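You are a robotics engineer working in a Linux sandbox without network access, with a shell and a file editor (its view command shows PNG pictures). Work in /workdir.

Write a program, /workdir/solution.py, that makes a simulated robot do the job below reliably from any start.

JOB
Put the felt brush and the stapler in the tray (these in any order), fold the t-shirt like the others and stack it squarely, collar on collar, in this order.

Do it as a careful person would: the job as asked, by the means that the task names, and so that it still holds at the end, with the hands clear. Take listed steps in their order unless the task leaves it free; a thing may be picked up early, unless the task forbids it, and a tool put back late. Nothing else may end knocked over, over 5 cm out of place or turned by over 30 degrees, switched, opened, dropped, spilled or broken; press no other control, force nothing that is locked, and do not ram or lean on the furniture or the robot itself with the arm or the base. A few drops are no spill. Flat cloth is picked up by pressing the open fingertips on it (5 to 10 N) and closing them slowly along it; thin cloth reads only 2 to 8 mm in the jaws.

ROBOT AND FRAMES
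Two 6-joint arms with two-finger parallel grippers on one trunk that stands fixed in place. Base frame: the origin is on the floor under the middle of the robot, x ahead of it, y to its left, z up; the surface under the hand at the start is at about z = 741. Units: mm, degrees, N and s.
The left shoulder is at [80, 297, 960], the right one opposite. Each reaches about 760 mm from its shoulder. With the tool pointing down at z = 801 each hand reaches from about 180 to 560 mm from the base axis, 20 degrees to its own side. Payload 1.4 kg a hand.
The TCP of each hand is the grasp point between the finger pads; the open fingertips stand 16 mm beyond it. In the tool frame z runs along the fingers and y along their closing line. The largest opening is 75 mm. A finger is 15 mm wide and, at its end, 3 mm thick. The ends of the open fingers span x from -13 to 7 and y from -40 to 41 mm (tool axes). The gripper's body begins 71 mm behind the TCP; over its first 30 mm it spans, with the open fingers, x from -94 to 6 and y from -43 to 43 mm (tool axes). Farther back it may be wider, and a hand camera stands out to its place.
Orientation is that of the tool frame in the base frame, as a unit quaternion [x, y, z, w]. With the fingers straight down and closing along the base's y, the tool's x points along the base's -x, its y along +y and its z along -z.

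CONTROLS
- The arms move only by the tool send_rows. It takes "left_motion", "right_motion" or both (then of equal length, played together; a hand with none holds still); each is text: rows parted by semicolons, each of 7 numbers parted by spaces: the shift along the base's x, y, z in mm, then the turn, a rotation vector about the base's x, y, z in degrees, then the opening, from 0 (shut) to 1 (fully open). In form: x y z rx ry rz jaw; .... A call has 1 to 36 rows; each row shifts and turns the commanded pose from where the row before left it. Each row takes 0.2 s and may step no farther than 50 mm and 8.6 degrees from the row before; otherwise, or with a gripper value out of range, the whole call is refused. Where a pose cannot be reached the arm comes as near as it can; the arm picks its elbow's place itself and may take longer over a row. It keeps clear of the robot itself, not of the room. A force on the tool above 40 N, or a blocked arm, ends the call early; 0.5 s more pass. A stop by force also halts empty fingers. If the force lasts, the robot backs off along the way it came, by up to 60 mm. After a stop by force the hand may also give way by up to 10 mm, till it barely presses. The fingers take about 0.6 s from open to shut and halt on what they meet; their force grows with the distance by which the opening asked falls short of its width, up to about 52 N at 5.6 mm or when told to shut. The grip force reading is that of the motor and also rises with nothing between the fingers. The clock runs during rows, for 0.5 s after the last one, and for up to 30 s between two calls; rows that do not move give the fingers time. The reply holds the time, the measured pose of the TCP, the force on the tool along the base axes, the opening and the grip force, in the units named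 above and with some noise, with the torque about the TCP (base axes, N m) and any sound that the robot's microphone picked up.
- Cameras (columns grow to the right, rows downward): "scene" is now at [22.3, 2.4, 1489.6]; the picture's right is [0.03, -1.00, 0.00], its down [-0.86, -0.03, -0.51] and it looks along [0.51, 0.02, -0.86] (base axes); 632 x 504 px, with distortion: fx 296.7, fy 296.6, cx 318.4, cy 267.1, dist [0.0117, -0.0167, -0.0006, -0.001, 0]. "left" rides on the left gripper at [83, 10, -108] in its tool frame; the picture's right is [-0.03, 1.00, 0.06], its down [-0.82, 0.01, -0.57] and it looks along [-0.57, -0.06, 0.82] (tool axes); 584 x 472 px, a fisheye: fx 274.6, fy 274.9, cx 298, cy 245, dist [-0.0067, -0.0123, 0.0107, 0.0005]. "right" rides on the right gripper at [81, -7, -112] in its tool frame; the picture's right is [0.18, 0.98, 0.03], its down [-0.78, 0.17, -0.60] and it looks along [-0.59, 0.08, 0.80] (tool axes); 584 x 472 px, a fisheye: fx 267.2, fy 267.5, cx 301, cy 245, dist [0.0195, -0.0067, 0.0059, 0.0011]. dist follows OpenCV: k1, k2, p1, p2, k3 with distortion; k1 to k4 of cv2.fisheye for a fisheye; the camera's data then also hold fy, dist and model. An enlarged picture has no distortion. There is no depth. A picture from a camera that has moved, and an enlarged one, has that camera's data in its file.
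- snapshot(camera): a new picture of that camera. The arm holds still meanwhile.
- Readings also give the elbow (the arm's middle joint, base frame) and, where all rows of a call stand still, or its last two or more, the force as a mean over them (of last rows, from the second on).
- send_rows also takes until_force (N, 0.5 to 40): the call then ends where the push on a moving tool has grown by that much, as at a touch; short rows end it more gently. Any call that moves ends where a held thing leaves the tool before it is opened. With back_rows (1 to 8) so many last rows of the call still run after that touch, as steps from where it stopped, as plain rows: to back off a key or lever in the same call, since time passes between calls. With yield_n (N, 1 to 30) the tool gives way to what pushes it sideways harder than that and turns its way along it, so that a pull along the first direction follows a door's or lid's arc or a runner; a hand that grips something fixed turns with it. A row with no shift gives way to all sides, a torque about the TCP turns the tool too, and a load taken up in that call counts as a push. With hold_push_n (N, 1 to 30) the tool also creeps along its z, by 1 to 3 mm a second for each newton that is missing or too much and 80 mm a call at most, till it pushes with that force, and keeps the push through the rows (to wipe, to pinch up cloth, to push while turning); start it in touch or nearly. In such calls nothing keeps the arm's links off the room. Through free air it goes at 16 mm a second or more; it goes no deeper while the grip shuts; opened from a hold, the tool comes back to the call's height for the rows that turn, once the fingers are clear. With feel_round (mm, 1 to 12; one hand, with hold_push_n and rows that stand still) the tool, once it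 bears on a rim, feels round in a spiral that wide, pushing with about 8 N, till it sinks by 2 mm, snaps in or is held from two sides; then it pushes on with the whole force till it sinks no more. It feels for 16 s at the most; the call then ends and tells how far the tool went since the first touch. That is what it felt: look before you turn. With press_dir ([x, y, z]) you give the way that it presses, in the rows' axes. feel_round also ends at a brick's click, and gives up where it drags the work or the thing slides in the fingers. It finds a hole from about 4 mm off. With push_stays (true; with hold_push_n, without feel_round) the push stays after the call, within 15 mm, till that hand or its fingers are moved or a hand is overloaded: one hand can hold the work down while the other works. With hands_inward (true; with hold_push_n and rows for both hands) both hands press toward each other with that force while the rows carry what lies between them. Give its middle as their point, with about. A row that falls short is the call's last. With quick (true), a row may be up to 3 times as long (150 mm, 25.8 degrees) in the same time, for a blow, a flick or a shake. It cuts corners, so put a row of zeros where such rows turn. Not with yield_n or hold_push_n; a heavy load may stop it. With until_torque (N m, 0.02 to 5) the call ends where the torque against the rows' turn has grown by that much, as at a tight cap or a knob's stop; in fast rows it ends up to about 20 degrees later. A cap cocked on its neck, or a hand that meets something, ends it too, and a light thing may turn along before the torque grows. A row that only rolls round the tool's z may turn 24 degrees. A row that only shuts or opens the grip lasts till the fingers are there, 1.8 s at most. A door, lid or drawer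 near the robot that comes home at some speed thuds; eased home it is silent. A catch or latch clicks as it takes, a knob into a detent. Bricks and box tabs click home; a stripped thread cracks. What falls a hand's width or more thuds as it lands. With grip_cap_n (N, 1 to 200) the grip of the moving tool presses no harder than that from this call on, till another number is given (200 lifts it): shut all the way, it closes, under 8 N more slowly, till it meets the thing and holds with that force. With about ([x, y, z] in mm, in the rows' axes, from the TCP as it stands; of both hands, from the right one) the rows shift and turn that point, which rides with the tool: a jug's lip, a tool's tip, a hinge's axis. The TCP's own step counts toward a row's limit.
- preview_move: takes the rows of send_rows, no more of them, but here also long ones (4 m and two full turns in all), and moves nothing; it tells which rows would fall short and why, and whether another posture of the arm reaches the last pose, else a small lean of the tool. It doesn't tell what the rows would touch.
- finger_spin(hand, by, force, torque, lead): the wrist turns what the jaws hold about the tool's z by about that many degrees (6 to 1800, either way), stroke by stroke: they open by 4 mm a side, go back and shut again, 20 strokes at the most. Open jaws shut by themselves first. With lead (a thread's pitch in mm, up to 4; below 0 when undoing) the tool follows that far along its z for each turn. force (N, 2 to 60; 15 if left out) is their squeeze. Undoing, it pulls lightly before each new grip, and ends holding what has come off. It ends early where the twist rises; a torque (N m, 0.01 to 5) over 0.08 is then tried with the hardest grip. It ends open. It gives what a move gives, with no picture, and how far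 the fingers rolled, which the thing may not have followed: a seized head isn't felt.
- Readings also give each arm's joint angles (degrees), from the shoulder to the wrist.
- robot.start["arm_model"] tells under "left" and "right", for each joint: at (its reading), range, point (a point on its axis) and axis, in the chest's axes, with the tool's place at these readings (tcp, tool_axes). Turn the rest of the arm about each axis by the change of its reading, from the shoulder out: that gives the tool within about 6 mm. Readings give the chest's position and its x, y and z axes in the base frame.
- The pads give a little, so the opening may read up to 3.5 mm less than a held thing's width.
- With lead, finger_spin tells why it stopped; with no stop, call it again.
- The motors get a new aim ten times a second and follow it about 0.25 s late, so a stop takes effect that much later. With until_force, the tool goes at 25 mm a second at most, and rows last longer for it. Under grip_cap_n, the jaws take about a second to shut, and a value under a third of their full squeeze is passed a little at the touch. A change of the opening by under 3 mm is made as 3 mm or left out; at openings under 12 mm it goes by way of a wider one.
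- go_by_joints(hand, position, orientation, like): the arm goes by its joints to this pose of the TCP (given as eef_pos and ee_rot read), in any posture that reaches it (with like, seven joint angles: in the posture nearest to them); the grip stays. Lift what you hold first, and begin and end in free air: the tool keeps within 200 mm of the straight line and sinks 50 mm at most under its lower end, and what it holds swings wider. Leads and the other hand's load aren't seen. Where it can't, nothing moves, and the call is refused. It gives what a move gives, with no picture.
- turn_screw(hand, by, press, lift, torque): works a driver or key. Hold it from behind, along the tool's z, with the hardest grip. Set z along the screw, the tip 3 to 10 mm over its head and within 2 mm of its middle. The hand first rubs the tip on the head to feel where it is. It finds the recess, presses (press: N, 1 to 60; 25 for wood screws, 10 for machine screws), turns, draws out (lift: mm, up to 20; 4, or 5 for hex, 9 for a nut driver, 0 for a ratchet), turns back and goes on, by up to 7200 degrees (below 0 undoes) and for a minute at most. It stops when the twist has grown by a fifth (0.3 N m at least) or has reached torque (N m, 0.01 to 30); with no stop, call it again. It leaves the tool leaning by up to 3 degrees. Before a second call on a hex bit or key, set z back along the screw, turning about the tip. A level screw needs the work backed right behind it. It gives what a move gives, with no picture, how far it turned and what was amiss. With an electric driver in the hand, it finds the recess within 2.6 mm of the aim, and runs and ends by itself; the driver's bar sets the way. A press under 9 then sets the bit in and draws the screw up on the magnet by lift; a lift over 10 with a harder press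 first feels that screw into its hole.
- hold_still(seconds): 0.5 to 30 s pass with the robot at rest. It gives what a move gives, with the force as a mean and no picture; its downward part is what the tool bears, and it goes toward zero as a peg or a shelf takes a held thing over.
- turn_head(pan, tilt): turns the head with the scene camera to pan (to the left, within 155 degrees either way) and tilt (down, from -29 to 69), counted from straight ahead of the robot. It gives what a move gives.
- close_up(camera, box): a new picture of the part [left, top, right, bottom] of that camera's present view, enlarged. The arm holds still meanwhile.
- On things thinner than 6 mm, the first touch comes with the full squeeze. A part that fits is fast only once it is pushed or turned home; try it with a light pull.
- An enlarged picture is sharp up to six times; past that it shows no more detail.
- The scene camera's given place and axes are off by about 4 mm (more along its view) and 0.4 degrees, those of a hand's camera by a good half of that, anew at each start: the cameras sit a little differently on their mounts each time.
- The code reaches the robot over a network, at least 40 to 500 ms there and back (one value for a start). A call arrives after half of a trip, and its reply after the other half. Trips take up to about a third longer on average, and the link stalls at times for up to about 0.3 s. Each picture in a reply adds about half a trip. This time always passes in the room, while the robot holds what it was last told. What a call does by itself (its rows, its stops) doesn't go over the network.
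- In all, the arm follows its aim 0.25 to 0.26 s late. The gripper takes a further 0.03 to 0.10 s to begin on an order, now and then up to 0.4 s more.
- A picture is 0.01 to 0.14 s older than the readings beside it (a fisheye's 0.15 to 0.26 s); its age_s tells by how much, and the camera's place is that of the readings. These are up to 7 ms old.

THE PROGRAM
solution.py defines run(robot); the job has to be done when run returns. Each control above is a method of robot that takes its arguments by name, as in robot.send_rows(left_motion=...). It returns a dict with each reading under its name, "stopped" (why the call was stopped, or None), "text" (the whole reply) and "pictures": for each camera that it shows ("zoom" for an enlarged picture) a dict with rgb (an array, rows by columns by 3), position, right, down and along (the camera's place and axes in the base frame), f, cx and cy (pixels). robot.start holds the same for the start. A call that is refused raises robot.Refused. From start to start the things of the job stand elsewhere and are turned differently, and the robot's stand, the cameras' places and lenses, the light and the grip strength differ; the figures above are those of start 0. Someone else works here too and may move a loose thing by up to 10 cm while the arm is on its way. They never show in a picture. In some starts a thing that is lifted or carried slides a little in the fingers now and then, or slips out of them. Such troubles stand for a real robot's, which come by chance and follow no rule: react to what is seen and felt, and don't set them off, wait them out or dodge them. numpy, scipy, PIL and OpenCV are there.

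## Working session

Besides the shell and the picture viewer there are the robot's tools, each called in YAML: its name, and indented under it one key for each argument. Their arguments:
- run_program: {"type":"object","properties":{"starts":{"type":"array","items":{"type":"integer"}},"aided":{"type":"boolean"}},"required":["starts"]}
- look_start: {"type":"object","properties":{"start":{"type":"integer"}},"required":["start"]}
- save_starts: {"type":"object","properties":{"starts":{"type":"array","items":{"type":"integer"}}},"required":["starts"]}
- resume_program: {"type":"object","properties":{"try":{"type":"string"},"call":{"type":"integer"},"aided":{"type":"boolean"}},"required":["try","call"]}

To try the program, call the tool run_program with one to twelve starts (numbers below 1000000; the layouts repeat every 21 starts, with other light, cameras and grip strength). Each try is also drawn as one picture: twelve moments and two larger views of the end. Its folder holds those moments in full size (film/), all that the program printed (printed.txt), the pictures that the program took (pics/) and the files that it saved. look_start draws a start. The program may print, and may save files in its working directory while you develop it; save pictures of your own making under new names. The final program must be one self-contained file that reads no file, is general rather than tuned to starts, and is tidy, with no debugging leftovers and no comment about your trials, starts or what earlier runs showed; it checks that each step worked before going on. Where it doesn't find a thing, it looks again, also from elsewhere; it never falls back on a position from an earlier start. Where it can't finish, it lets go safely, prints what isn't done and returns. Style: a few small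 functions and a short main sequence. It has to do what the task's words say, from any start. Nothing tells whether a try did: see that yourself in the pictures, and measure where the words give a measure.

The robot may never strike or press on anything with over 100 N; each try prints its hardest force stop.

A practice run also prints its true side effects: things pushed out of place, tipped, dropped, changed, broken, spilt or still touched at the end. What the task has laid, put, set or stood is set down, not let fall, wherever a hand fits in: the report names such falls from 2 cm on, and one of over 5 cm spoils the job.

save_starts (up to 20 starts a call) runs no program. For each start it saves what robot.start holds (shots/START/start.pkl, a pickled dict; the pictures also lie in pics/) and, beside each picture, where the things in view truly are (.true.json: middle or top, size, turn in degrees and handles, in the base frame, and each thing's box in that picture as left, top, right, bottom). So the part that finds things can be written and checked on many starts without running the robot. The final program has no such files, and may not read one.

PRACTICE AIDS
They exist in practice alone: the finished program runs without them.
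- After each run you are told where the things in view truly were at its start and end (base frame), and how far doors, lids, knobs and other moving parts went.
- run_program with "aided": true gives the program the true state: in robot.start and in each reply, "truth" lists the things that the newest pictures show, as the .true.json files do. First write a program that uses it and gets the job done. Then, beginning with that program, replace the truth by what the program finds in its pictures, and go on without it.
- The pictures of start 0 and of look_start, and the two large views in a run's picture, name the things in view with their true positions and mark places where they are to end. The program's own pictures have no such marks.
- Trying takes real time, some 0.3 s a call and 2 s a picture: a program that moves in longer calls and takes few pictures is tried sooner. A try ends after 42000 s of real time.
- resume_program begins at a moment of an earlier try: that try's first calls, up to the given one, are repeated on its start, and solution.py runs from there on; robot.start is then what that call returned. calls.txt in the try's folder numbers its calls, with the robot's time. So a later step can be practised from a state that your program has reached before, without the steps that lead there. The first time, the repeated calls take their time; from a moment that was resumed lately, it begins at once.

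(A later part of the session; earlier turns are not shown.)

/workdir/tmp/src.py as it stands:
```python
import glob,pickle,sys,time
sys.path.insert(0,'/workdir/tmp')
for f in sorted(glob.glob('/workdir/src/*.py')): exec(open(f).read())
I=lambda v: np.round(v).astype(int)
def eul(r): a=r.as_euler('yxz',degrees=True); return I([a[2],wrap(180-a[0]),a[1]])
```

View /workdir/tmp/a.png

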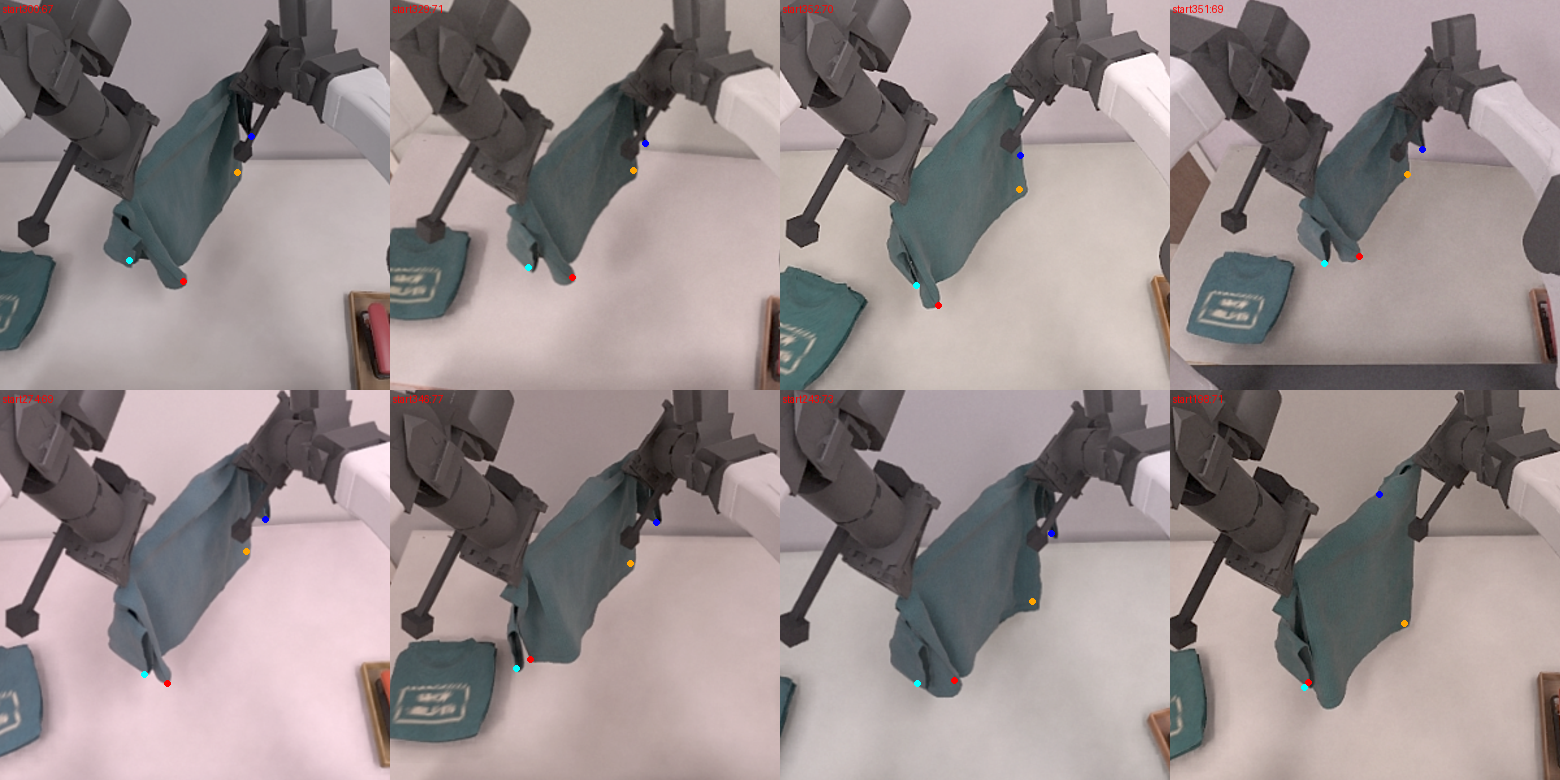

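```bash
cd /workdir && cat tmp/pk.py && wc -l src/*.py && ls runs | tail -3
```

```text
"""pk.py RUN [which: 0 after fold, 1 at end] [starts]: packets in the true pile frame (collar up) + edge measures"""
import sys,pickle,glob
exec(open('/workdir/tmp/src.py').read())
from PIL import Image, ImageDraw
which=int(sys.argv[2]) if len(sys.argv)>2 else 0; S=370; R=170; ims=[]
for d in sorted(glob.glob('/workdir/runs/%s_start*'%sys.argv[1])):
    if sys.argv[3:] and d.split('start')[1] not in sys.argv[3:]: continue
    L=open(d+'/log.txt').read().split('\n')
    try: i=next(k for k,l in enumerate(L) if l.startswith('< fold_onto'))
    except StopIteration: print(d[-4:],'no fold'); continue
    n=int([l for l in L[i:] if 'close' in l][-which].split()[0][1:]); c=pickle.load(open(d+'/cam%03d.pkl'%n,'rb'))
    T=c['truth']; p=max([t for t in T if t['name']=='folded t-shirt'],key=lambda t:t['centre'][2]); sh=[t for t in T if t['name']=='t-shirt'][0]
    P=np.array([*p['centre'][:2],p['yaw']+90.]); top=p['centre'][2]+10.5
    u,v=np.meshgrid(np.linspace(R,-R,S),np.linspace(R,-R,S),indexing='ij'); uv=project(c,at(placed(P,u,v),top+12)).astype(np.float32)
    J=cv2.remap(c['rgb'],uv[...,0],uv[...,1],cv2.INTER_LINEAR); J=Image.fromarray(np.uint8(np.clip(J*(125/np.median(J[100:270,100:270,1])),0,255))); D=ImageDraw.Draw(J)
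    px=lambda u,v:((R-v)*S/2/R,(R-u)*S/2/R)
    D.rectangle([*px(122,107.5),*px(-122,-107.5)],outline='yellow'); D.text((3,3),d[-12:],fill='red')
    key=[k for k in sh if 'top' in k and 'edge' in k or 'neck' in k or 'middle' in k][0]
    for q,col in zip(sh['own_corners']+[sh[key]],('red','orange','blue','cyan','magenta')):
        x,y=px(*local(P,np.array(q))); D.ellipse([x-2,y-2,x+2,y+2],fill=col)
    ims.append(J); print(d[-4:],'neck',I(local(P,np.array(sh[key]))),'mid',I(local(P,np.array(sh['centre']))),'top %d'%(sh['top_z']-top),'corners',*[I(local(P,np.array(q))) for q in sh['corners']])
C=min(4,len(ims)); W=Image.new('RGB',(S*C,S*((len(ims)+C-1)//C)))
for k,i in enumerate(ims): W.paste(i,(S*(k%C),S*(k//C)))
W.save('/workdir/tmp/a.png')
  262 src/1_arms.py
  312 src/2_see.py
  112 src/3_things.py
  119 src/4_pile.py
  164 src/5_shirt.py
  969 total
027_start351
027_start352
027_start355
```

```bash
cd /workdir && cat src/1_arms.py src/2_see.py
```

```text
"""Put the brush and the stapler in the tray, fold the t-shirt and stack it on its pile.

The shirt lies face up, so every fold goes underneath: it is lifted along the fold line and laid
down again. The last fold takes both hands and is made on the pile, which is therefore slid into
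their common reach and afterwards back to its place.
"""
import re
from collections import namedtuple

import cv2
import numpy as np
from scipy import ndimage, optimize
from scipy.spatial.transform import Rotation as Rot


class Stuck(Exception):
    """A step cannot be finished."""


# ---------------------------------------------------------------- geometry
UP = np.array([0.0, 0.0, 1.0])


def wrap(angle, period=360.0):
    return (angle + period / 2) % period - period / 2


def heading(v):
    return np.degrees(np.arctan2(v[..., 1], v[..., 0]))


def toward(angle):
    return np.stack([np.cos(np.radians(angle)), np.sin(np.radians(angle))], -1)


def norm(v):
    return np.linalg.norm(v, axis=-1)


def columns(*values):
    return np.stack(np.broadcast_arrays(*values), -1).astype(float)


def combinations(*ranges):
    return columns(*np.meshgrid(*ranges, indexing="ij")).reshape(-1, len(ranges))


def at(xy, z):
    return columns(np.asarray(xy)[..., 0], np.asarray(xy)[..., 1], z)


def placed(pose, u, v):
    """The point u ahead and v to the left of a pose (x, y, heading) on the table."""
    return pose[..., :2] + columns(u) * toward(pose[..., 2]) + columns(v) * toward(pose[..., 2] + 90)


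def local(pose, points):
    d = points[..., :2] - pose[:2]
    return d @ toward(pose[2]), d @ toward(pose[2] + 90)


class Box(namedtuple("Box", "pose length width top coloured", defaults=[None])):
    """A thing on the table; coloured holds the corners of its brown or red part."""

    def corners(self):
        return placed(self.pose, np.array([1, 1, -1, -1]) * self.length / 2, np.array([1, -1, -1, 1]) * self.width / 2)

    def gap(self, points):
        u, v = local(self.pose, points)
        return np.max([abs(u) - self.length / 2, abs(v) - self.width / 2, points[..., 2] - self.top], 0)

    def covers(self, point):
        return self.gap(at(point, 0)) < 0


# ---------------------------------------------------------------- arms
SIDE = {"left": 1, "right": -1}
BASE = {hand: np.array([60.0, 300.0 * side]) for hand, side in SIDE.items()}
PLATE = Box(np.array([40.0, 0, 0]), 220, 810, 895)
FULL = 75.0


def tool(yaw, lean=0.0, roll=0.0):
    """Fingers down and closing across the heading yaw; their tips lean that way and roll to its left."""
    return Rot.from_euler("yxz", columns(180.0 - np.asarray(lean), roll, yaw), degrees=True)


def hand_points(tip, rot, points):
    return tip[..., None, :] + (np.asarray(points) - [0, 0, 16]) @ np.swapaxes(rot.as_matrix(), -1, -2)


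def hand_gap(tip, rot, opening, boxes):
    """Least room between the boxes and the fingers, the gripper's body or its camera."""
    edges = [(7, 3, 16), (-13, 3, 16), (7, 11, 0), (-29, 11, 0), (7, 19, -16), (-45, 19, -16), (7, 36, -48), (-92, 36, -42)]
    parts = np.array([(x, side * (opening / 2 + y), z, 0) for x, flare, z in edges for y in (0, flare) for side in (1, -1)]
                     + [(7, 0, -55, 0), (83, 0, -108, 24), (-44, 0, -120, 45)])
    points = hand_points(tip, rot, parts[:, :3])
    return np.min([box.gap(points) - parts[:, 3] for box in boxes], (0, -1))


def joint_margin(hand, tip, rot):
    """Degrees left to the nearest joint limit with the fingertips at this pose; below zero out of reach."""
    x, y, z = np.moveaxis(rot.as_matrix(), -1, 0)
    wrist = tip - 182.4 * z - 44.0 * x - at(BASE[hand], 960)
    out = at(toward(heading(wrist)), 0)
    pitch = np.arctan2((z * out).sum(-1), -z[..., 2])
    normal = columns(np.cos(pitch)) * out + columns(np.sin(pitch)) * UP
    r, h = norm(wrist[..., :2]) - 20.0 - 74.0 * np.sin(pitch), wrist[..., 2] + 74.0 * np.cos(pitch)
    bend = np.arccos(np.clip((r * r + h * h - 264.0 ** 2 - 252.2 ** 2) / (2 * 264.0 * 252.2), -1, 1))
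    shoulder = np.arctan2(r, h) - np.arctan2(252.2 * np.sin(bend), 264.0 + 252.2 * np.cos(bend))
    shoulder, elbow, pitch, swing, roll = np.degrees([
        shoulder, bend + 0.24, pitch, np.arcsin(np.cross(out, z)[..., 2].clip(-1, 1)),
        np.arctan2((y * normal).sum(-1), -(x * normal).sum(-1))])
    return np.min([118 - shoulder, 175 - elbow, elbow - 30, 88 - abs(180 - pitch - shoulder - elbow),
                   88 - abs(swing), 118 - abs(roll)], 0)


def clearance(hand, tip, rot, opening):
    """How well the arm takes a pose: the degrees left in its joints or the mm left to the robot's plate."""
    balls = np.array([(68, 0, -113, 45), (-52, 0, -122, 52)] + [(x, side * (opening / 2 + 19), z, radius) for side in (1, -1)
                                                                for x, z, radius in ((-75, -58, 31), (5, -35, 23))])
    return np.minimum(joint_margin(hand, tip, rot), (PLATE.gap(hand_points(tip, rot, balls[:, :3])) - balls[:, 3]).min(-1))


def reaches(hand, tip, rot):
    return clearance(hand, tip, rot, FULL) > 7


def leaned(hand, tip, rot, opening, margin):
    """The orientation near rot, leaning out or in, with which the fingertips get to their place with that clearance."""
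    angles = np.arange(-69, 91, 1.5)
    axis = at(toward(heading(tip[:2] - BASE[hand]) - 90), 0)
    trials = Rot.from_rotvec(np.outer(angles, axis), degrees=True) * rot
    return trials[int(np.argmax(np.minimum(clearance(hand, tip, trials, opening), margin) - 0.1 * abs(angles)))]


def spread(paths, openings, step, margin):
    """Closely spaced poses, equally many for each hand, along their paths of (place, orientation)."""
    poses = {hand: [] for hand in paths}
    for legs in zip(*[zip(path, path[1:]) for path in paths.values()]):
        changes = [(q - p, (s * r.inv()).as_rotvec()) for (p, r), (q, s) in legs]
        count = int(max(max(norm(shift) / step, norm(turn) / 0.11) for shift, turn in changes)) + 1
        for hand, ((p, r), _), (shift, turn) in zip(paths, legs, changes):
            poses[hand] += [(p + shift * part, leaned(hand, p + shift * part, Rot.from_rotvec(turn * part) * r, openings[hand], margin))
                            for part in np.arange(1, count + 1) / count]
    return poses


def steps_through(tip, rot, poses):
    """The shifts and turns of the TCP that lead from a pose of the fingertips through the others."""
    steps, tcp = [], tip - rot.apply([0, 0, 16])
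    for p, r in poses:
        turn = (r * rot.inv()).as_rotvec(degrees=True)
        turn *= 8.5 / max(norm(turn), 8.5)
        rot = Rot.from_rotvec(turn, degrees=True) * rot
        shift = p - rot.apply([0, 0, 16]) - tcp
        shift *= 49.5 / max(norm(shift), 49.5)
        tcp = tcp + shift
        steps.append([*shift, *turn])
    return steps


class Arms:
    """Both arms: their latest readings and their moves.

    Places are those of the fingertips. A hand's error tells how far outward and round its arm's base they truly lie
    from where they are read; it holds only near the posture in which it was seen.
    """

    def __init__(self, robot):
        self.robot, self.state = robot, dict(robot.start)
        self.opening, self.error = {hand: FULL for hand in SIDE}, {}

    def rot(self, hand):
        return Rot.from_quat(self.state[hand + "_ee_rot"])

    def reading(self, hand):
        return self.state[hand + "_eef_pos"] + self.rot(hand).apply([0, 0, 16])

    def drift(self, hand, place):
        return at(placed(columns(0, 0, heading(place[:2] - BASE[hand])), *self.error.get(hand, (0, 0))), 0)

    def tip(self, hand):
        return self.reading(hand) + self.drift(hand, self.reading(hand))

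    def width(self, hand):
        return self.state[hand + "_width"]

    def send(self, steps, **options):
        """Play each hand's steps; gives the number of those left over after a stop or a row that fell short."""
        count = len(next(iter(steps.values())))
        for first in range(0, count, 36):
            rows = {hand + "_motion": ";".join(" ".join("%.3f" % v for v in [*step, self.opening[hand] / FULL])
                                               for step in steps[hand][first:first + 36]) for hand in steps}
            self.state.update(self.robot.send_rows(**rows, **options))
            if self.state["stopped"] or "short by" in self.state["text"]:
                row = re.search(r"row (\d+)", self.state["text"])
                return count - first - (int(row.group(1)) if row else 0)
        return 0

    def move(self, paths, step=30.0, margin=5.0):
        """Pass each hand's (place, orientation) pairs together, starting in free air; tells whether all arrived."""
        poses = spread({hand: [(self.reading(hand), self.rot(hand))] + [(p - self.drift(hand, p), r) for p, r in path]
                        for hand, path in paths.items()}, self.opening, step, margin)
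        for _ in range(6):
            left_over = self.send({hand: steps_through(self.reading(hand), self.rot(hand), poses[hand]) for hand in paths})
            astray = self.state["stopped"] or any(norm(self.reading(hand) - poses[hand][::-1][left_over % len(poses[hand])][0]) > 50 for hand in paths)
            if astray or not left_over:
                return not astray
            poses = {hand: poses[hand][-left_over:] for hand in paths}
        return False

    def shift(self, shifts, count=3):
        """A plain shift, also out of a touch, where the command lies beyond the readings."""
        self.send({hand: [[*np.divide(d, count), 0, 0, 0]] * count for hand, d in shifts.items()})

    def grip(self, hands, opening, count=1, **options):
        self.opening.update({hand: min(opening, FULL) for hand in hands})
        self.send({hand: [[0] * 6] * count for hand in hands}, **options)

    def rest(self, seconds):
        self.state.update(self.robot.hold_still(seconds=seconds))

    def press(self, hands, force, lowest):
        """Creep down till the fingertips rest on something; tells whether they did above the lowest height."""
        for _ in range(8):
            before = {hand: self.tip(hand)[2] for hand in hands}
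            if min(before.values()) < lowest:
                break
            self.send({hand: [[0] * 6] * 3 for hand in hands}, hold_push_n=force, press_dir=[0, 0, -1])
            if all(before[hand] - self.tip(hand)[2] < 2 and self.state[hand + "_force"][2] > 0.6 * force for hand in hands):
                return True
        return False

    def travel(self, goals, opening):
        """Take empty hands to their (place, orientation), passing high above the table."""
        paths = {}
        for hand, (p, r) in goals.items():
            self.opening[hand] = opening
            middle = (self.tip(hand) + p)[:2] / 2 - BASE[hand]
            paths[hand] = [(at(self.tip(hand), max(self.tip(hand)[2], 880)), self.rot(hand)),
                           (at(BASE[hand] + max(norm(middle), 280) * toward(heading(middle)), 925), tool(heading(middle))),
                           (at(p, max(p[2], 870)), r), (p, r)]
        return self.move(paths, 42)

    def park(self, hands=("right", "left")):
        """Take the hands out of the camera's view."""
        goals = {hand: (np.array([170.0, 560 * SIDE[hand], 945]), tool(60 * SIDE[hand])) for hand in hands}
        for group in [hands] + [[hand] for hand in hands] * 2:
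            away = {hand: goals[hand] for hand in group if norm(self.tip(hand) - goals[hand][0]) > 40}
            if away:
                self.travel(away, 45)

    def retire(self, z):
        """Set down whatever the hands still hold over the table at height z, let go and take them away."""
        hands = [hand for hand in SIDE if self.opening[hand] == 0]
        if hands:
            self.move({hand: [(at(self.tip(hand), min(self.tip(hand)[2], z + 100)), self.rot(hand))] for hand in hands}, 15)
            self.press(hands, 3, z)
            self.grip(hands, max(map(self.width, hands)) + 20, 2)
        self.park()


# ---------------------------------------------------------------- pictures
CELL = 2.0
GRID = columns(*np.meshgrid(np.arange(960, 90, -CELL), np.arange(830, -680, -CELL), indexing="ij"))


def project(cam, points):
    d = points - cam["position"]
    x, y, z = d @ cam["right"], d @ cam["down"], d @ cam["along"]
    k = cam.get("dist")
    if cam.get("model") == "fisheye":
        angle = np.arctan2(np.hypot(x, y), z)
        scale = angle * np.polyval([*k[::-1], 1], angle ** 2) / (np.hypot(x, y) + 1e-9)
    else:
        scale = (1 if k is None else np.polyval([k[4], k[1], k[0], 1], (x * x + y * y) / z ** 2)) / z
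    return columns(cam["cx"] + cam["f"] * x * scale, cam["cy"] + cam.get("fy", cam["f"]) * y * scale)


def top_view(cam, z):
    """The picture as seen from straight above on GRID, true for what lies at height z."""
    uv = project(cam, at(GRID, z)).astype(np.float32)
    return cv2.remap(cv2.GaussianBlur(np.float32(cam["rgb"]), (0, 0), 0.7), uv[..., 0], uv[..., 1], cv2.INTER_LINEAR) + 2


def cast(cam, points, z):
    """Where points show in the top view for height z."""
    eye = np.array(cam["position"])
    return eye[:2] + (points[:, :2] - eye[:2]) * (z - eye[2]) / (points[:, 2:] - eye[2])


def lookup(image, points):
    cells = np.round((GRID[0, 0] - points[..., :2]) / CELL).astype(int).clip(0, np.array(GRID.shape[:2]) - 1)
    return image[cells[..., 0], cells[..., 1]]


def drawn(polygon, convex=True):
    cells = np.round((GRID[0, 0] - polygon)[:, ::-1] / CELL).astype(np.int32)
    return cv2.fillPoly(np.zeros(GRID.shape[:2], np.uint8), [cv2.convexHull(cells) if convex else cells], 1) > 0


def distance(mask):
    return cv2.distanceTransform(np.uint8(~mask), cv2.DIST_L2, 5).clip(0, 1000) * CELL


def grown(mask, mm):
    return distance(mask) <= mm if mm > 0 else distance(~mask) > -mm


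def blobs(mask, least, most=np.inf):
    """The connected parts of a mask whose area (mm2) is in this range, largest first."""
    count, labels, stats, _ = cv2.connectedComponentsWithStats(np.uint8(mask))
    return [labels == i for i in sorted(range(1, count), key=lambda i: -stats[i, 4]) if least <= stats[i, 4] * CELL ** 2 <= most]


def table_colour(view):
    middle = view[(abs(GRID - [480, 100]) < [290, 480]).all(-1) & (view.sum(-1) > 20)]
    return np.median(middle[middle[:, 2] >= np.percentile(middle[:, 2], 75)], 0)


def cloth_mask(view, table):
    """Where the blue-green cloth is, with its print filled in."""
    soft = cv2.GaussianBlur(view, (0, 0), 1.0) / table
    teal, light = np.log((0.7 * soft[..., 1] + 0.3 * soft[..., 2]) / soft[..., 0]), (view / table).mean(-1)
    level = max(np.percentile(teal[light > 0.08], 98), 0.3)
    core = grown(grown((teal > 0.55 * level) & (light > 0.05) & (light < 0.75), -4), 4)
    mask = core | (grown(core, 5) & (light < 0.65) & (teal > 0.3 * level))
    return ndimage.binary_fill_holes(grown(grown(mask, 3), -3))


def warm_mask(view, table, least):
    """Where something brown or red is."""
    soft = cv2.GaussianBlur(view, (0, 0), 0.8) / table + 0.04
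    return grown(grown(np.log(soft[..., 0] / soft[..., 1:].min(-1)) > least, -4), 4)


def block(u, v, z, bevel=0.0):
    """The corners of a block that spans these ranges, with its upright edges cut off."""
    inward = np.array([bevel, -bevel])
    return np.vstack([combinations(u + inward, v, z), combinations(u, v + inward, z)])


def posed(points, fit, z):
    return at(placed(fit, *(points[:, :2] * fit[3:]).T), z + points[:, 2])


def fit_solid(cam, z, parts, angles, give):
    """Misfit and (x, y, heading, stretch along, stretch across) of a solid, from its convex parts' (mask, points)."""
    ways = toward(np.arange(0, 360, 10)).T
    seen = [(GRID[mask] @ ways).max(0) for mask, _ in parts]

    def misfit(x):
        shown = [cast(cam, posed(points, x, z), z) for _, points in parts]
        clear = [(PLATE.gap(at(cast(cam, at(s, z), PLATE.top), 0)) > 6)[(s @ ways).argmax(0)] for s in shown]
        excess = [(s @ ways).max(0) - reach for s, reach in zip(shown, seen)]
        return np.hstack([np.where(c, e, np.minimum(e, 0)) for c, e in zip(clear, excess)] + [(x[3:] - 1) / give])

    leeway = np.array([200, 200, 25, 0.1, 0.1])
    fits = [optimize.least_squares(misfit, first, loss="soft_l1", f_scale=2.0, max_nfev=30,
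                                   x_scale=[1, 1, 1, 0.01, 0.01], bounds=(first - leeway, first + leeway))
            for first in columns(*GRID[parts[0][0]].mean(0), angles, 1, 1)]
    best = min(fits, key=lambda fit: fit.cost)
    return best.cost, best.x


def long_axis(mask):
    return heading(np.linalg.eigh(np.cov(GRID[mask].T))[1][:, 1])


# ---------------------------------------------------------------- the things
TRAY = block([-108, 108], [-72, 72], [0, 28], 2)
BRUSH = block([-60, 60], [-19, 19], [16, 33], 4)
STAPLER_BASE = block([-73, 73], [-18, 18], [0, 7], 7)
STAPLER_ARM = np.array([(u, side * v, z) for side in (1.0, -1.0)
                        for u, v, z in ((-68, 14, 30), (-68, 9, 41), (0, 18, 39), (10, 15, 54), (66, 13, 55), (66, 13, 45))])
PACKET = (244.0, 215.0)
PILE_TOP = 42.0
PILE = np.vstack([block([-120, 120], [-107, 107], [27, 36], 14), block([-110, 130], [-102, 112], [6, 15], 14)])
STACK = np.vstack([PILE, block([-120, 120], [-107, 107], [46, 60], 14)])
SHIRT = np.array([(0, 182), (292, 184), (277, 219), (386, 275), (452, 167), (500, 58), (484, 0)], float)
SHIRT = np.vstack([SHIRT, SHIRT[-2::-1] * [1, -1]])
PRINT = (338.5, 81.0, 134.0)


def find_tray(cam, z, table):
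    warm = ndimage.binary_fill_holes(warm_mask(top_view(cam, z), table, 0.16))
    for core in blobs(grown(warm, -42), 3000, 20000):
        if (abs(GRID[core].mean(0) - [420, -50]) < [260, 520]).all():
            outline = cv2.boxPoints(cv2.minAreaRect(np.float32(GRID[grown(core, 45)])))
            _, fit = fit_solid(cam, z, [(warm & drawn(outline), TRAY)], [long_axis(core)], 0.03)
            return Box(at(fit, wrap(fit[2], 180)), 216 * fit[3], 144 * fit[4], z + 30)
    return None


def loose_things(cam, z, table, tray):
    """Masks of the small brown or red things outside the tray, the reddest last."""
    view = top_view(cam, z)
    in_tray = drawn(cast(cam, np.vstack([at(tray.corners(), z), at(tray.corners(), z + 45)]), z))
    beyond = warm_mask(view, table, 0.14) & ~in_tray
    found = [mask for mask in blobs(warm_mask(view, table, 0.35) & ~grown(in_tray, 2), 2200, 12000)
             if (abs(GRID[mask].mean(0) - [580, 80]) < [350, 650]).all() and beyond[grown(mask, 22) & ~grown(mask, 12)].mean() < 0.45]
    return sorted(found, key=lambda mask: np.median(view[mask][:, 0] / view[mask][:, 1]) * mask.sum() ** 0.5)


def coloured_part(view, table, rough):
    colour = np.median(view[grown(rough, -4)], 0) / table + 0.04
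    parts = blobs(warm_mask(view, table, 0.55 * np.log(colour[0] / colour[1:].min())) & grown(rough, 8), 1500)
    return parts[0] if parts else rough


def fit_brush(cam, z, table, rough):
    mask = coloured_part(top_view(cam, z), table, rough)
    _, fit = fit_solid(cam, z, [(mask, BRUSH)], [long_axis(mask)], 0.03)
    return Box(fit[:3], 120 * fit[3], 39, z + 35, posed(BRUSH, fit, z))


def fit_stapler(cam, z, table, rough):
    """The stapler, standing or lying on either side."""
    view = top_view(cam, z)
    arm, shade = coloured_part(view, table, rough), cv2.GaussianBlur(view, (0, 0), 0.6) / table
    whole = arm | (grown(grown((shade.max(-1) < 0.48) & (shade[..., 1] < 1.2 * shade[..., 0]), -2), 2) & grown(arm, 70))
    whole &= blobs(whole | grown(arm, 16), 0)[0]
    fits = []
    for tilt in (0, 1, -1):
        top, base = (Rot.from_euler("x", 90 * tilt, degrees=True).apply(part) + [0, 24 * tilt, 18 * abs(tilt)] for part in (STAPLER_ARM, STAPLER_BASE))
        cost, fit = fit_solid(cam, z, [(arm, top), (whole, np.vstack([top, base]))], long_axis(arm) + np.array([0, 180]), 0.02)
        doubt = 1.5 if tilt else max(whole.sum() / arm.sum() - 1, 1)
        fits.append((cost * doubt, Box(fit[:3], 150 * fit[3], 50 if tilt else 38, z + (37 if tilt else 54) * fit[3], posed(top, fit, z))))
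    return min(fits, key=lambda fit: fit[0])[1]


def find_shirt(cam, z, table):
    """Pose of the middle of the hem of the spread shirt; turned-over parts do not disturb the fit."""
    masks = blobs(cloth_mask(top_view(cam, z + 4), table), 120000)
    if not masks or not grown(masks[0], -125).any():
        return None
    off = np.minimum(distance(masks[0]) + distance(~masks[0]), 12)
    u, v = np.vstack([np.linspace(a, b, int(norm(b - a) / 12), endpoint=False) for a, b in zip(SHIRT, np.roll(SHIRT, 1, 0))]).T
    middle = at(GRID[grown(masks[0], -125)].mean(0), 0)
    for span in (np.array([70, 50, 24]), np.array([6, 6, 2.4])):
        trials = middle + span * combinations(*[np.linspace(-1, 1, 21)] * 3)
        misfit = lookup(off, placed(trials[:, None], u - 250, v)).mean(1)
        middle = trials[misfit.argmin()]
    return at(placed(middle, -250, 0), middle[2]) if misfit.min() < 8 else None


def shirt_area(hem):
    return grown(drawn(placed(hem, *SHIRT.T), convex=False), 10)


def find_pile(cam, z, table, shirt, rough, solid=PILE):
    """Pose of the pile's top shirt, near the rough one; shirt masks the loose shirt."""
    for mask in blobs(grown(grown(cloth_mask(top_view(cam, z), table) & ~shirt, -10), 10), 35000):
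        if norm(GRID[mask].mean(0) - rough[:2]) < 270:
            return fit_solid(cam, z, [(mask, solid)], rough[2] + np.array([-15, 15]), 0.002)[1][:3]
    return None


def find_print(cam, z, table, rough):
    """Pose of the middle of the print on the shirt's chest."""
    view = top_view(cam, z)
    near = grown(cloth_mask(view, table), -14) & (norm(GRID - rough[:2]) < 140)
    red = cv2.GaussianBlur(view[..., 0], (0, 0), 0.7)[near]
    if len(red) < 3000:
        return None
    middle, size, angle = cv2.minAreaRect(np.float32(GRID[near][red >= np.percentile(red, [50, 99.3]).mean()]))
    return at(middle, rough[2] + wrap(angle - rough[2], 90)) if norm(np.sort(size) - PRINT[1:]) < 25 else None


def find_fingertips(cam, z, table, tip, rot):
    """Where the shut fingertips that stand on the bare table are in the picture."""
    way = toward(heading(tip[:2] - cast(cam, (tip - rot.apply([0, 0, 40]))[None], z)[0]))
    dark = blobs(((top_view(cam, z) / table).mean(-1) < 0.55) & (norm(GRID - tip[:2]) < 36), 150)
    if not dark:
        return None
    points = GRID[dark[0]]
    return project(cam, at(points[points @ way > (points @ way).max() - 5].mean(0), z))


def outline(mask, z):
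    cells = max(cv2.findContours(np.uint8(mask), cv2.RETR_EXTERNAL, cv2.CHAIN_APPROX_NONE)[0], key=len)[::4, 0]
    return at(GRID[cells[:, 1], cells[:, 0]], z)


def hand_error(cam, tip, outlines):
    """Shift and turn of the fingertips off their readings, by where their camera sees the cloth with these outlines."""
    view, table = np.float32(cam["rgb"]) + 2, table_colour(top_view(cam, outlines[0][0, 2]))
    cloth = cloth_mask(view, table)
    bare = grown(grown((view / table).mean(-1) > 0.55, -10), 10) & ~cloth & ~warm_mask(view, table, 0.2)
    evidence, usual = np.float32(cloth) - bare, np.array([13, 13, 5, 4, 4, 3])

    def misfit(error):
        turn, shown = Rot.from_rotvec(-error[3:], degrees=True), np.zeros(cloth.shape, np.uint8)
        for points in outlines:
            cv2.fillPoly(shown, [np.int32(16 * project(cam, tip + turn.apply(points - tip - error[:3])))], 1, shift=4)
        return 100 * norm(error / usual) ** 2 - np.vdot(evidence, shown)

    error = np.zeros(6)
    for steps in (usual, -usual / 2):
        options = {"initial_simplex": error + steps * np.eye(7, 6), "xatol": 0.2, "fatol": 10}
        error = optimize.minimize(misfit, error, method="Nelder-Mead", options=options).x
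    return error


def corrected(cam, error):
    axes = np.array([cam["right"], cam["down"], cam["along"]])
    right, down, along = Rot.from_rotvec(error[3:], degrees=True).as_matrix() @ axes
    return dict(cam, position=cam["position"] + error[:3] @ axes, right=right, down=down, along=along)


class Scene:
    """The scene camera. A view is a picture together with the table's height and colour."""

    def __init__(self, robot):
        self.robot, self.z, self.error, self.head = robot, 741.0, np.zeros(6), None

    def look(self, head=(0, 62)):
        if head != self.head:
            self.head = head
            self.robot.turn_head(pan=head[0], tilt=head[1])
        self.cam = corrected(self.robot.snapshot(camera="scene")["pictures"]["scene"], self.error)
        self.table = table_colour(top_view(self.cam, self.z))
        return self.cam, self.z, self.table

    def close_up(self, middle, radius):
        uv = project(self.cam, at(middle[:2] + radius * toward(np.arange(0, 360, 45)), self.z + 20))
        uv = uv.clip(0, np.array(self.cam["rgb"].shape[1::-1]) - 1)
        reply = self.robot.close_up(camera="scene", box=[int(v) for v in (*uv.min(0), *uv.max(0))])
        return corrected(reply["pictures"]["zoom"], self.error), self.z, self.table

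    def find(self, name, finder):
        for head in ((0, 62), (12, 56), (-12, 66)):
            found = finder(self.look(head))
            if found is not None:
                return found
        raise Stuck("cannot make out " + name)

    def boxes(self, *things):
        return [Box(np.zeros(3), 4000, 4000, self.z), *things]


def find_layout(view):
    tray, hem = find_tray(*view), find_shirt(*view)
    pile = None if hem is None else find_pile(*view, shirt_area(hem), [420, 470, 0])
    return None if tray is None or pile is None else (tray, hem, Box(pile, *PACKET, view[1] + PILE_TOP + 3))


def touch_table(arms, scene):
    """Feel the table's height, and correct the camera's data by where it sees the fingertips."""
    tray, hem, pile = scene.find("the tray, the shirt and its pile", find_layout)
    bare = distance((top_view(scene.cam, scene.z) / scene.table).min(-1) < 0.68)
    bare *= (GRID[..., 0] > 290) & (GRID[..., 1] > tray.pose[1]) & (GRID[..., 1] < pile.pose[1])
    heights, sightings = [], []
    for hand, side in SIDE.items():
        room = bare * (norm(GRID - BASE[hand]) < 460) * (side * local(hem, GRID)[1] > 0)
        spot = GRID[np.unravel_index(room.argmax(), room.shape)]
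        arms.travel({hand: (at(spot, scene.z + 18), tool(0, 0, -22 * side))}, 0)
        if not arms.press([hand], 3, scene.z - 30):
            raise Stuck("the fingers do not find the table")
        tip, view = arms.tip(hand), scene.close_up(spot, 110)
        heights.append(tip[2] - 1.5)
        pixel = find_fingertips(view[0], heights[-1], view[2], tip, arms.rot(hand))
        if pixel is not None:
            sightings.append((view[0], tip, pixel))
        arms.shift({hand: 70 * UP})
        arms.park([hand])

    def misfit(error):
        return np.hstack([(project(corrected(cam, error), tip) - pixel) * norm(tip - cam["position"]) / cam["f"] / 3.0
                          for cam, tip, pixel in sightings] + [error / [4, 4, 6, 0.4, 0.4, 0.4]])

    scene.z, scene.error = np.mean(heights), optimize.least_squares(misfit, scene.error).x
```

```bash
cd /workdir && cat src/3_things.py src/4_pile.py
```

```text
# ---------------------------------------------------------------- brush and stapler
def plan_grasp(hand, thing, goal, rise, boxes):
    """The best pair of hand poses that take the thing and set it down at the pose goal, higher by rise."""
    u, sink, flip, skew, lean, roll = combinations(
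        np.linspace(-1, 1, 9) * (thing.length / 2 - 18), [13, 18, 23, 28], [0, 180], np.arange(-32, 33, 8),
        np.arange(-15, 61, 5), np.arange(-32, 33, 8)).T
    take, put = tool(thing.pose[2] + flip + skew, lean, roll), tool(goal[2], lean)
    _, tilt, steepness = abs(take.as_matrix()[:, 2].T)
    depth = columns(0, 0, (sink - 11 + tilt * thing.width / 2) / steepness)
    start = at(placed(thing.pose, np.where(flip, -u, u), 0), thing.top - 11) + take.apply(depth)
    end = at(placed(goal, u, 0), thing.top - 11 + rise) + put.apply(depth)
    play, room = hand_gap(start, take, FULL, [thing]), hand_gap(start, take, FULL, boxes)
    usable = (play > 1) & (room > 3) & (abs(local(thing.pose, start)[0]) < thing.length / 2 - 10)
    usable &= reaches(hand, start, take) & reaches(hand, end, put)
    cost = 0.5 * abs(u) + 1500 / sink + 0.6 * abs(skew) + 0.2 * abs(lean) + abs(roll) - 2 * play - 2 * np.minimum(room, 8)
    best = int(np.argmin(np.where(usable, cost, np.inf)))
    return (hand, (start[best], take[best]), (end[best], put[best])) if usable.any() else None


def flat_spot(cam, z, table):
    """The smoothest place that both hands reach."""
    shade = np.log(cv2.GaussianBlur(top_view(cam, z)[..., 1] / table[1], (0, 0), 1.5))
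    creases = cv2.blur(np.hypot(*np.gradient(shade)) ** 2, (50, 90))
    allowed = (abs(GRID - [370, 0]) < [35, 120]).all(-1)
    return GRID[allowed][creases[allowed].argmin()]


def seen_offset(cam, thing):
    """How far aside and lower than expected a hand's camera sees the thing; None where it no longer lies there."""
    warm = warm_mask(np.float32(cam["rgb"]) + 2, table_colour(top_view(cam, thing.top - 40)), 0.35)[::2, ::2]
    axes = Rot.from_euler("z", thing.pose[2], degrees=True)

    def overlap(offset):
        pixels = np.int32(project(cam, thing.coloured + axes.apply(offset)) / 2)
        shown = cv2.fillConvexPoly(np.zeros(warm.shape, np.uint8), cv2.convexHull(pixels), 1) > 0
        return (warm & shown).sum() / (1 + (shown | (warm & grown(shown, 24))).sum()) - (norm(offset * [1, 0.5, 1]) / 60) ** 2

    best = np.zeros(3)
    for step in (8.0, 2.5):
        best = max(best + step * combinations([-1, 0, 1], np.arange(-3, 4), np.arange(-2, 3)), key=overlap)
    return axes.apply([0, best[1], min(best[2], 0)]) if overlap(best) > 0.45 else None


def pick_up(arms, thing, hand, start, rot, trusting):
    """Close in on the thing by the hand's camera and grip it; tells whether the hand holds it."""
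    back = 25 * UP - rot.apply([0, 0, 45])
    if not arms.travel({hand: (start + back, rot)}, FULL):
        return False
    offset = seen_offset(arms.robot.snapshot(camera=hand)["pictures"][hand], thing)
    if offset is not None:
        start = start + offset
    elif not trusting:
        return False
    if arms.move({hand: [(start + 0.7 * back, rot), (start, rot)]}, 14) and arms.tip(hand)[2] < start[2] + 12:
        arms.grip([hand], 0, 2)
    return 22 < arms.width(hand) < 62


def set_down(arms, hand, end, rot, tray):
    """Lower the held thing; where it comes to rest too high in the tray, try a little to either side."""
    for aside, slack in [(0, 9), (-12, 9), (12, 9)] * int(tray.covers(end)) + [(0, 18)]:
        spot = end + rot.apply([0, aside, 0])
        if arms.move({hand: [(spot + 30 * UP, rot), (spot, rot)]}, 10) and arms.tip(hand)[2] < end[2] + slack:
            return True
        arms.shift({hand: 40 * UP})
    return False


def carry_thing(arms, thing, tray, hand, take, put, trusting):
    """Take the thing and carry it to its goal, low but well over the tray's rim; where that fails it is brought back."""
    (start, rot), (end, end_rot) = take, put
    swung = BASE[hand] + (0.75 * norm(start[:2] - BASE[hand]) + 0.25 * norm(end[:2] - BASE[hand])) * toward(
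        heading((start + end)[:2] / 2 - BASE[hand]))
    height = start[2] + (72 if tray.covers(end) else 46)
    way = [(at(p, height), r) for p, r in (take, (swung, Rot.concatenate([rot, end_rot]).mean()), put)]
    if pick_up(arms, thing, hand, start, rot, trusting):
        arms.shift({hand: 40 * UP})
        if not (arms.move({hand: way}, 28) and set_down(arms, hand, *put, tray)) and arms.width(hand) > 22:
            arms.move({hand: [*way[::-1], take]}, 20)
    arms.grip([hand], max(arms.width(hand), thing.width) + 10, 2)
    arms.shift({hand: 75 * UP})


def put_in_tray(arms, scene, name, pile):
    """Bring a thing to its side of the tray; by way of the middle where the right hand cannot do it in one go."""
    fit, others, side = {"the brush": (fit_brush, 1, -1), "the stapler": (fit_stapler, 0, 1)}[name]
    delivered, last = False, None

    def locate(view):
        tray = find_tray(*view)
        masks = loose_things(*view, tray) if tray else []
        if len(masks) > others:
            rough = masks[-1 - others]
            return tray, fit(*scene.close_up(GRID[rough].mean(0), 160), rough), flat_spot(*view)
        return (tray, None, None) if tray and delivered else None

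    for _ in range(9):
        tray, thing, middle = scene.find(name, locate)
        if thing is None:
            return
        aside = 26 if side > 0 else 41 - tray.width / 2
        routes = [("right", at(placed(tray.pose, u * (tray.length - thing.length), aside), tray.pose[2]), 5) for u in (0.05, 0.2)]
        routes += [(hand, at(middle, -turn * SIDE[hand]), 3) for hand in ("right", "left") for turn in (0, 20, 40)]
        plan = next(filter(None, (plan_grasp(hand, thing, goal, rise, scene.boxes(tray, pile)) for hand, goal, rise in routes)), None)
        if plan is None:
            raise Stuck(name + " is out of reach")
        carry_thing(arms, thing, tray, *plan, trusting=last is not None and norm(thing.pose[:2] - last) < 10)
        delivered, last = tray.covers(plan[2][0]), thing.pose[:2]
        arms.park()
    raise Stuck(name + " did not get into the tray")



# ---------------------------------------------------------------- sliding the pile
# A push is its way in the pile's frame and its degrees of turn per mm.
PUSHES = combinations([0, 90, 180, 270], np.linspace(-0.42, 0.42, 9))
# The hand's lean and its cost: fingertips that lean toward the pile spare what lies on it.
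PUSH_LEANS = np.array([(-16, 0), (-8, 1), (0, 4), (8, 9), (16, 16), (0, np.inf)])
SPACING = np.array([15.0, 15.0, 5.0])
HOPELESS = 4000.0
RUN_UP = 34.0
UNLOADING = 9.0  # a rise by this out of a touch leaves the fingertips just above the table


def pushed(poses, push, length):
    """Where a push leaves the pile; the fingers hardly grip its side, so it moves squarely ahead of them."""
    turn = push[1] * length
    return at(poses[..., :2] + columns(length * np.sinc(turn / 360)) * toward(poses[..., 2] + push[0] + turn / 2), poses[..., 2] + turn)


def pusher(poses, push, lean, z, back=0.0):
    """The left hand's pose with its open fingertips against the bulging side of the pile's lowest shirt."""
    way, offset = push[0], -105 * push[1]
    side = placed(at(placed(poses, 9, 2), poses[..., 2] + way), -PACKET[int(way // 90 % 2)] / 2 - back, offset)
    return at(side, z + 0.15 * abs(lean)), tool(poses[..., 2] + way + 180 - 0.12 * offset, lean)


def push_leans(poses, push, z, margin):
    """For each pose of the pile, the best lean with which the hand reaches it for this push, and its cost."""
    leans = np.tile(PUSH_LEANS[-1], (len(poses), 1))
    for lean in PUSH_LEANS[:-1]:
        waiting = np.flatnonzero(leans[:, 1] == np.inf)
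        if len(waiting):
            leans[waiting[clearance("left", *pusher(poses[waiting], push, lean[0], z + 4, 10), FULL) > margin]] = lean
    return leans


def pile_room(room, poses):
    """The distance from the pile to the loose shirt, to which room maps the distance."""
    return lookup(room, placed(poses[..., None, :], *(combinations([-1, 0, 1], [-1, -0.5, 0, 0.5, 1]) * PACKET / 2).T)).min(-1)


def feel_table(arms, z):
    """The table's height by the left arm's present readings: only close above it do fingers meet the lowest shirt."""
    touched = arms.press(["left"], 3, z - 10)
    ends = hand_points(arms.tip("left"), arms.rot("left"), combinations([-10, 7], [-FULL / 2, FULL / 2], [16]))
    return ends[:, 2].min() if touched else z + 10


class Pile:
    """The pile of folded shirts, and a lattice of its poses on which the pushes are planned."""

    def __init__(self, home, z):
        self.home, self.pose, self.z = home, home, z
        self.origin = home - np.ceil((home - [225, 150, -35]) / SPACING) * SPACING
        self.lattice = self.origin + SPACING * columns(*np.indices((26, 34, 26)))
        self.poses = self.lattice.reshape(-1, 3)
        self.strain = [push_leans(self.poses, push, z, 10)[:, 1] for push in PUSHES]

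    def cells(self, poses):
        return np.moveaxis((poses - self.origin) / SPACING, -1, 0)

    def nearest(self, poses):
        return np.ravel_multi_index(np.rint(self.cells(poses)).astype(int), self.lattice.shape[:3], mode="clip").astype(np.int32)

    def risk(self, poses, push, room):
        """Cost per mm for nearing the table's edge or the loose shirt."""
        hand = placed(at(poses, poses[:, 2] + push[0]), -PACKET[int(push[0] // 90 % 2)] / 2 - RUN_UP, -105 * push[1])
        excess = [15 - pile_room(room, poses), 55 - lookup(room, hand),
                  min(self.home[0], 320) - 15 - poses[:, 0], poses[:, 1] - max(self.home[1], 385) - 15]
        return 0.3 + 0.02 * (np.maximum(excess, 0) ** 2).sum(0)

    def prospects(self, misfit, room, care):
        """The cost still to be expected after a push that aims at each pose, given that pushes stray."""
        passed = [self.nearest(pushed(self.poses, push, np.arange(0, 181, 15)[:, None])) for push in PUSHES]
        costs = [100 + 15 * np.cumsum(np.float32(self.risk(self.poses, push, room) + care * strain)[cells], 0)
                 for push, strain, cells in zip(PUSHES, self.strain, passed)]
        value = np.minimum(misfit(self.poses), HOPELESS)
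        for _ in range(8):
            expected = ndimage.gaussian_filter(value.reshape(self.lattice.shape[:3]), 0.6, mode="nearest")
            value = np.min([value] + [(cost + expected.ravel()[cells])[1:].min(0) for cost, cells in zip(costs, passed)], 0)
        return expected

    def best_push(self, prospects, room, care):
        lengths, options = np.arange(0, 181, 5), []
        for push in PUSHES:
            ends = pushed(self.pose, push, lengths)
            rate = self.risk(ends, push, room) + care * push_leans(ends, push, self.z, 5)[:, 1]
            costs = 100 + 5 * np.cumsum(rate) + ndimage.map_coordinates(prospects, self.cells(ends), order=1, cval=HOPELESS)
            options += [(cost, push, length) for cost, length in zip(costs[3:], lengths[3:])]
        return min(options, key=lambda option: option[0])

    def push(self, arms, push, length):
        """Tells whether the fingers got down beside the pile."""
        poses = pushed(self.pose, push, np.linspace(0, length, 2 + length // 30))
        leans = push_leans(poses, push, self.z, 4)[:, 0]
        tip, rot = pusher(poses[0], push, leans[0], self.z, RUN_UP)
        floor = feel_table(arms, self.z) if arms.travel({"left": (tip + 20 * UP, rot)}, FULL) else np.inf
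        if floor < self.z + 13:
            arms.move({"left": [pusher(poses[0], push, leans[0], floor + UNLOADING, RUN_UP)]
                       + [pusher(pose, push, lean, floor + UNLOADING) for pose, lean in zip(poses, leans)]}, 16)
            self.pose = poses[-1]
        arms.shift({"left": at(-30 * toward(self.pose[2] + push[0]), 25)})
        arms.park(["left"])
        return floor < self.z + 13

    def slide(self, arms, scene, misfit, locate, room, care):
        """Push the pile and look where it has got to, till another push would not lessen its misfit; gives that."""
        prospects, misses = self.prospects(misfit, room, care), 0
        for count in range(10):
            cost, push, length = self.best_push(prospects, room, care)
            if cost + 40 * count >= min(misfit(self.pose), HOPELESS) or misses > 1:
                break
            misses += not self.push(arms, push, length)
            self.pose = scene.find("the pile", locate)
        return misfit(self.pose)

    def displacement(self, poses):
        """How badly these poses suit the end: the pile belongs where it stood, but clear of the robot's plate."""
        return 0.7 * norm((poses - self.home + [3, 0, 0]) * [1, 1, 2]) ** 2 + 3 * np.maximum(294 - poses[..., 0], 0) ** 2
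```

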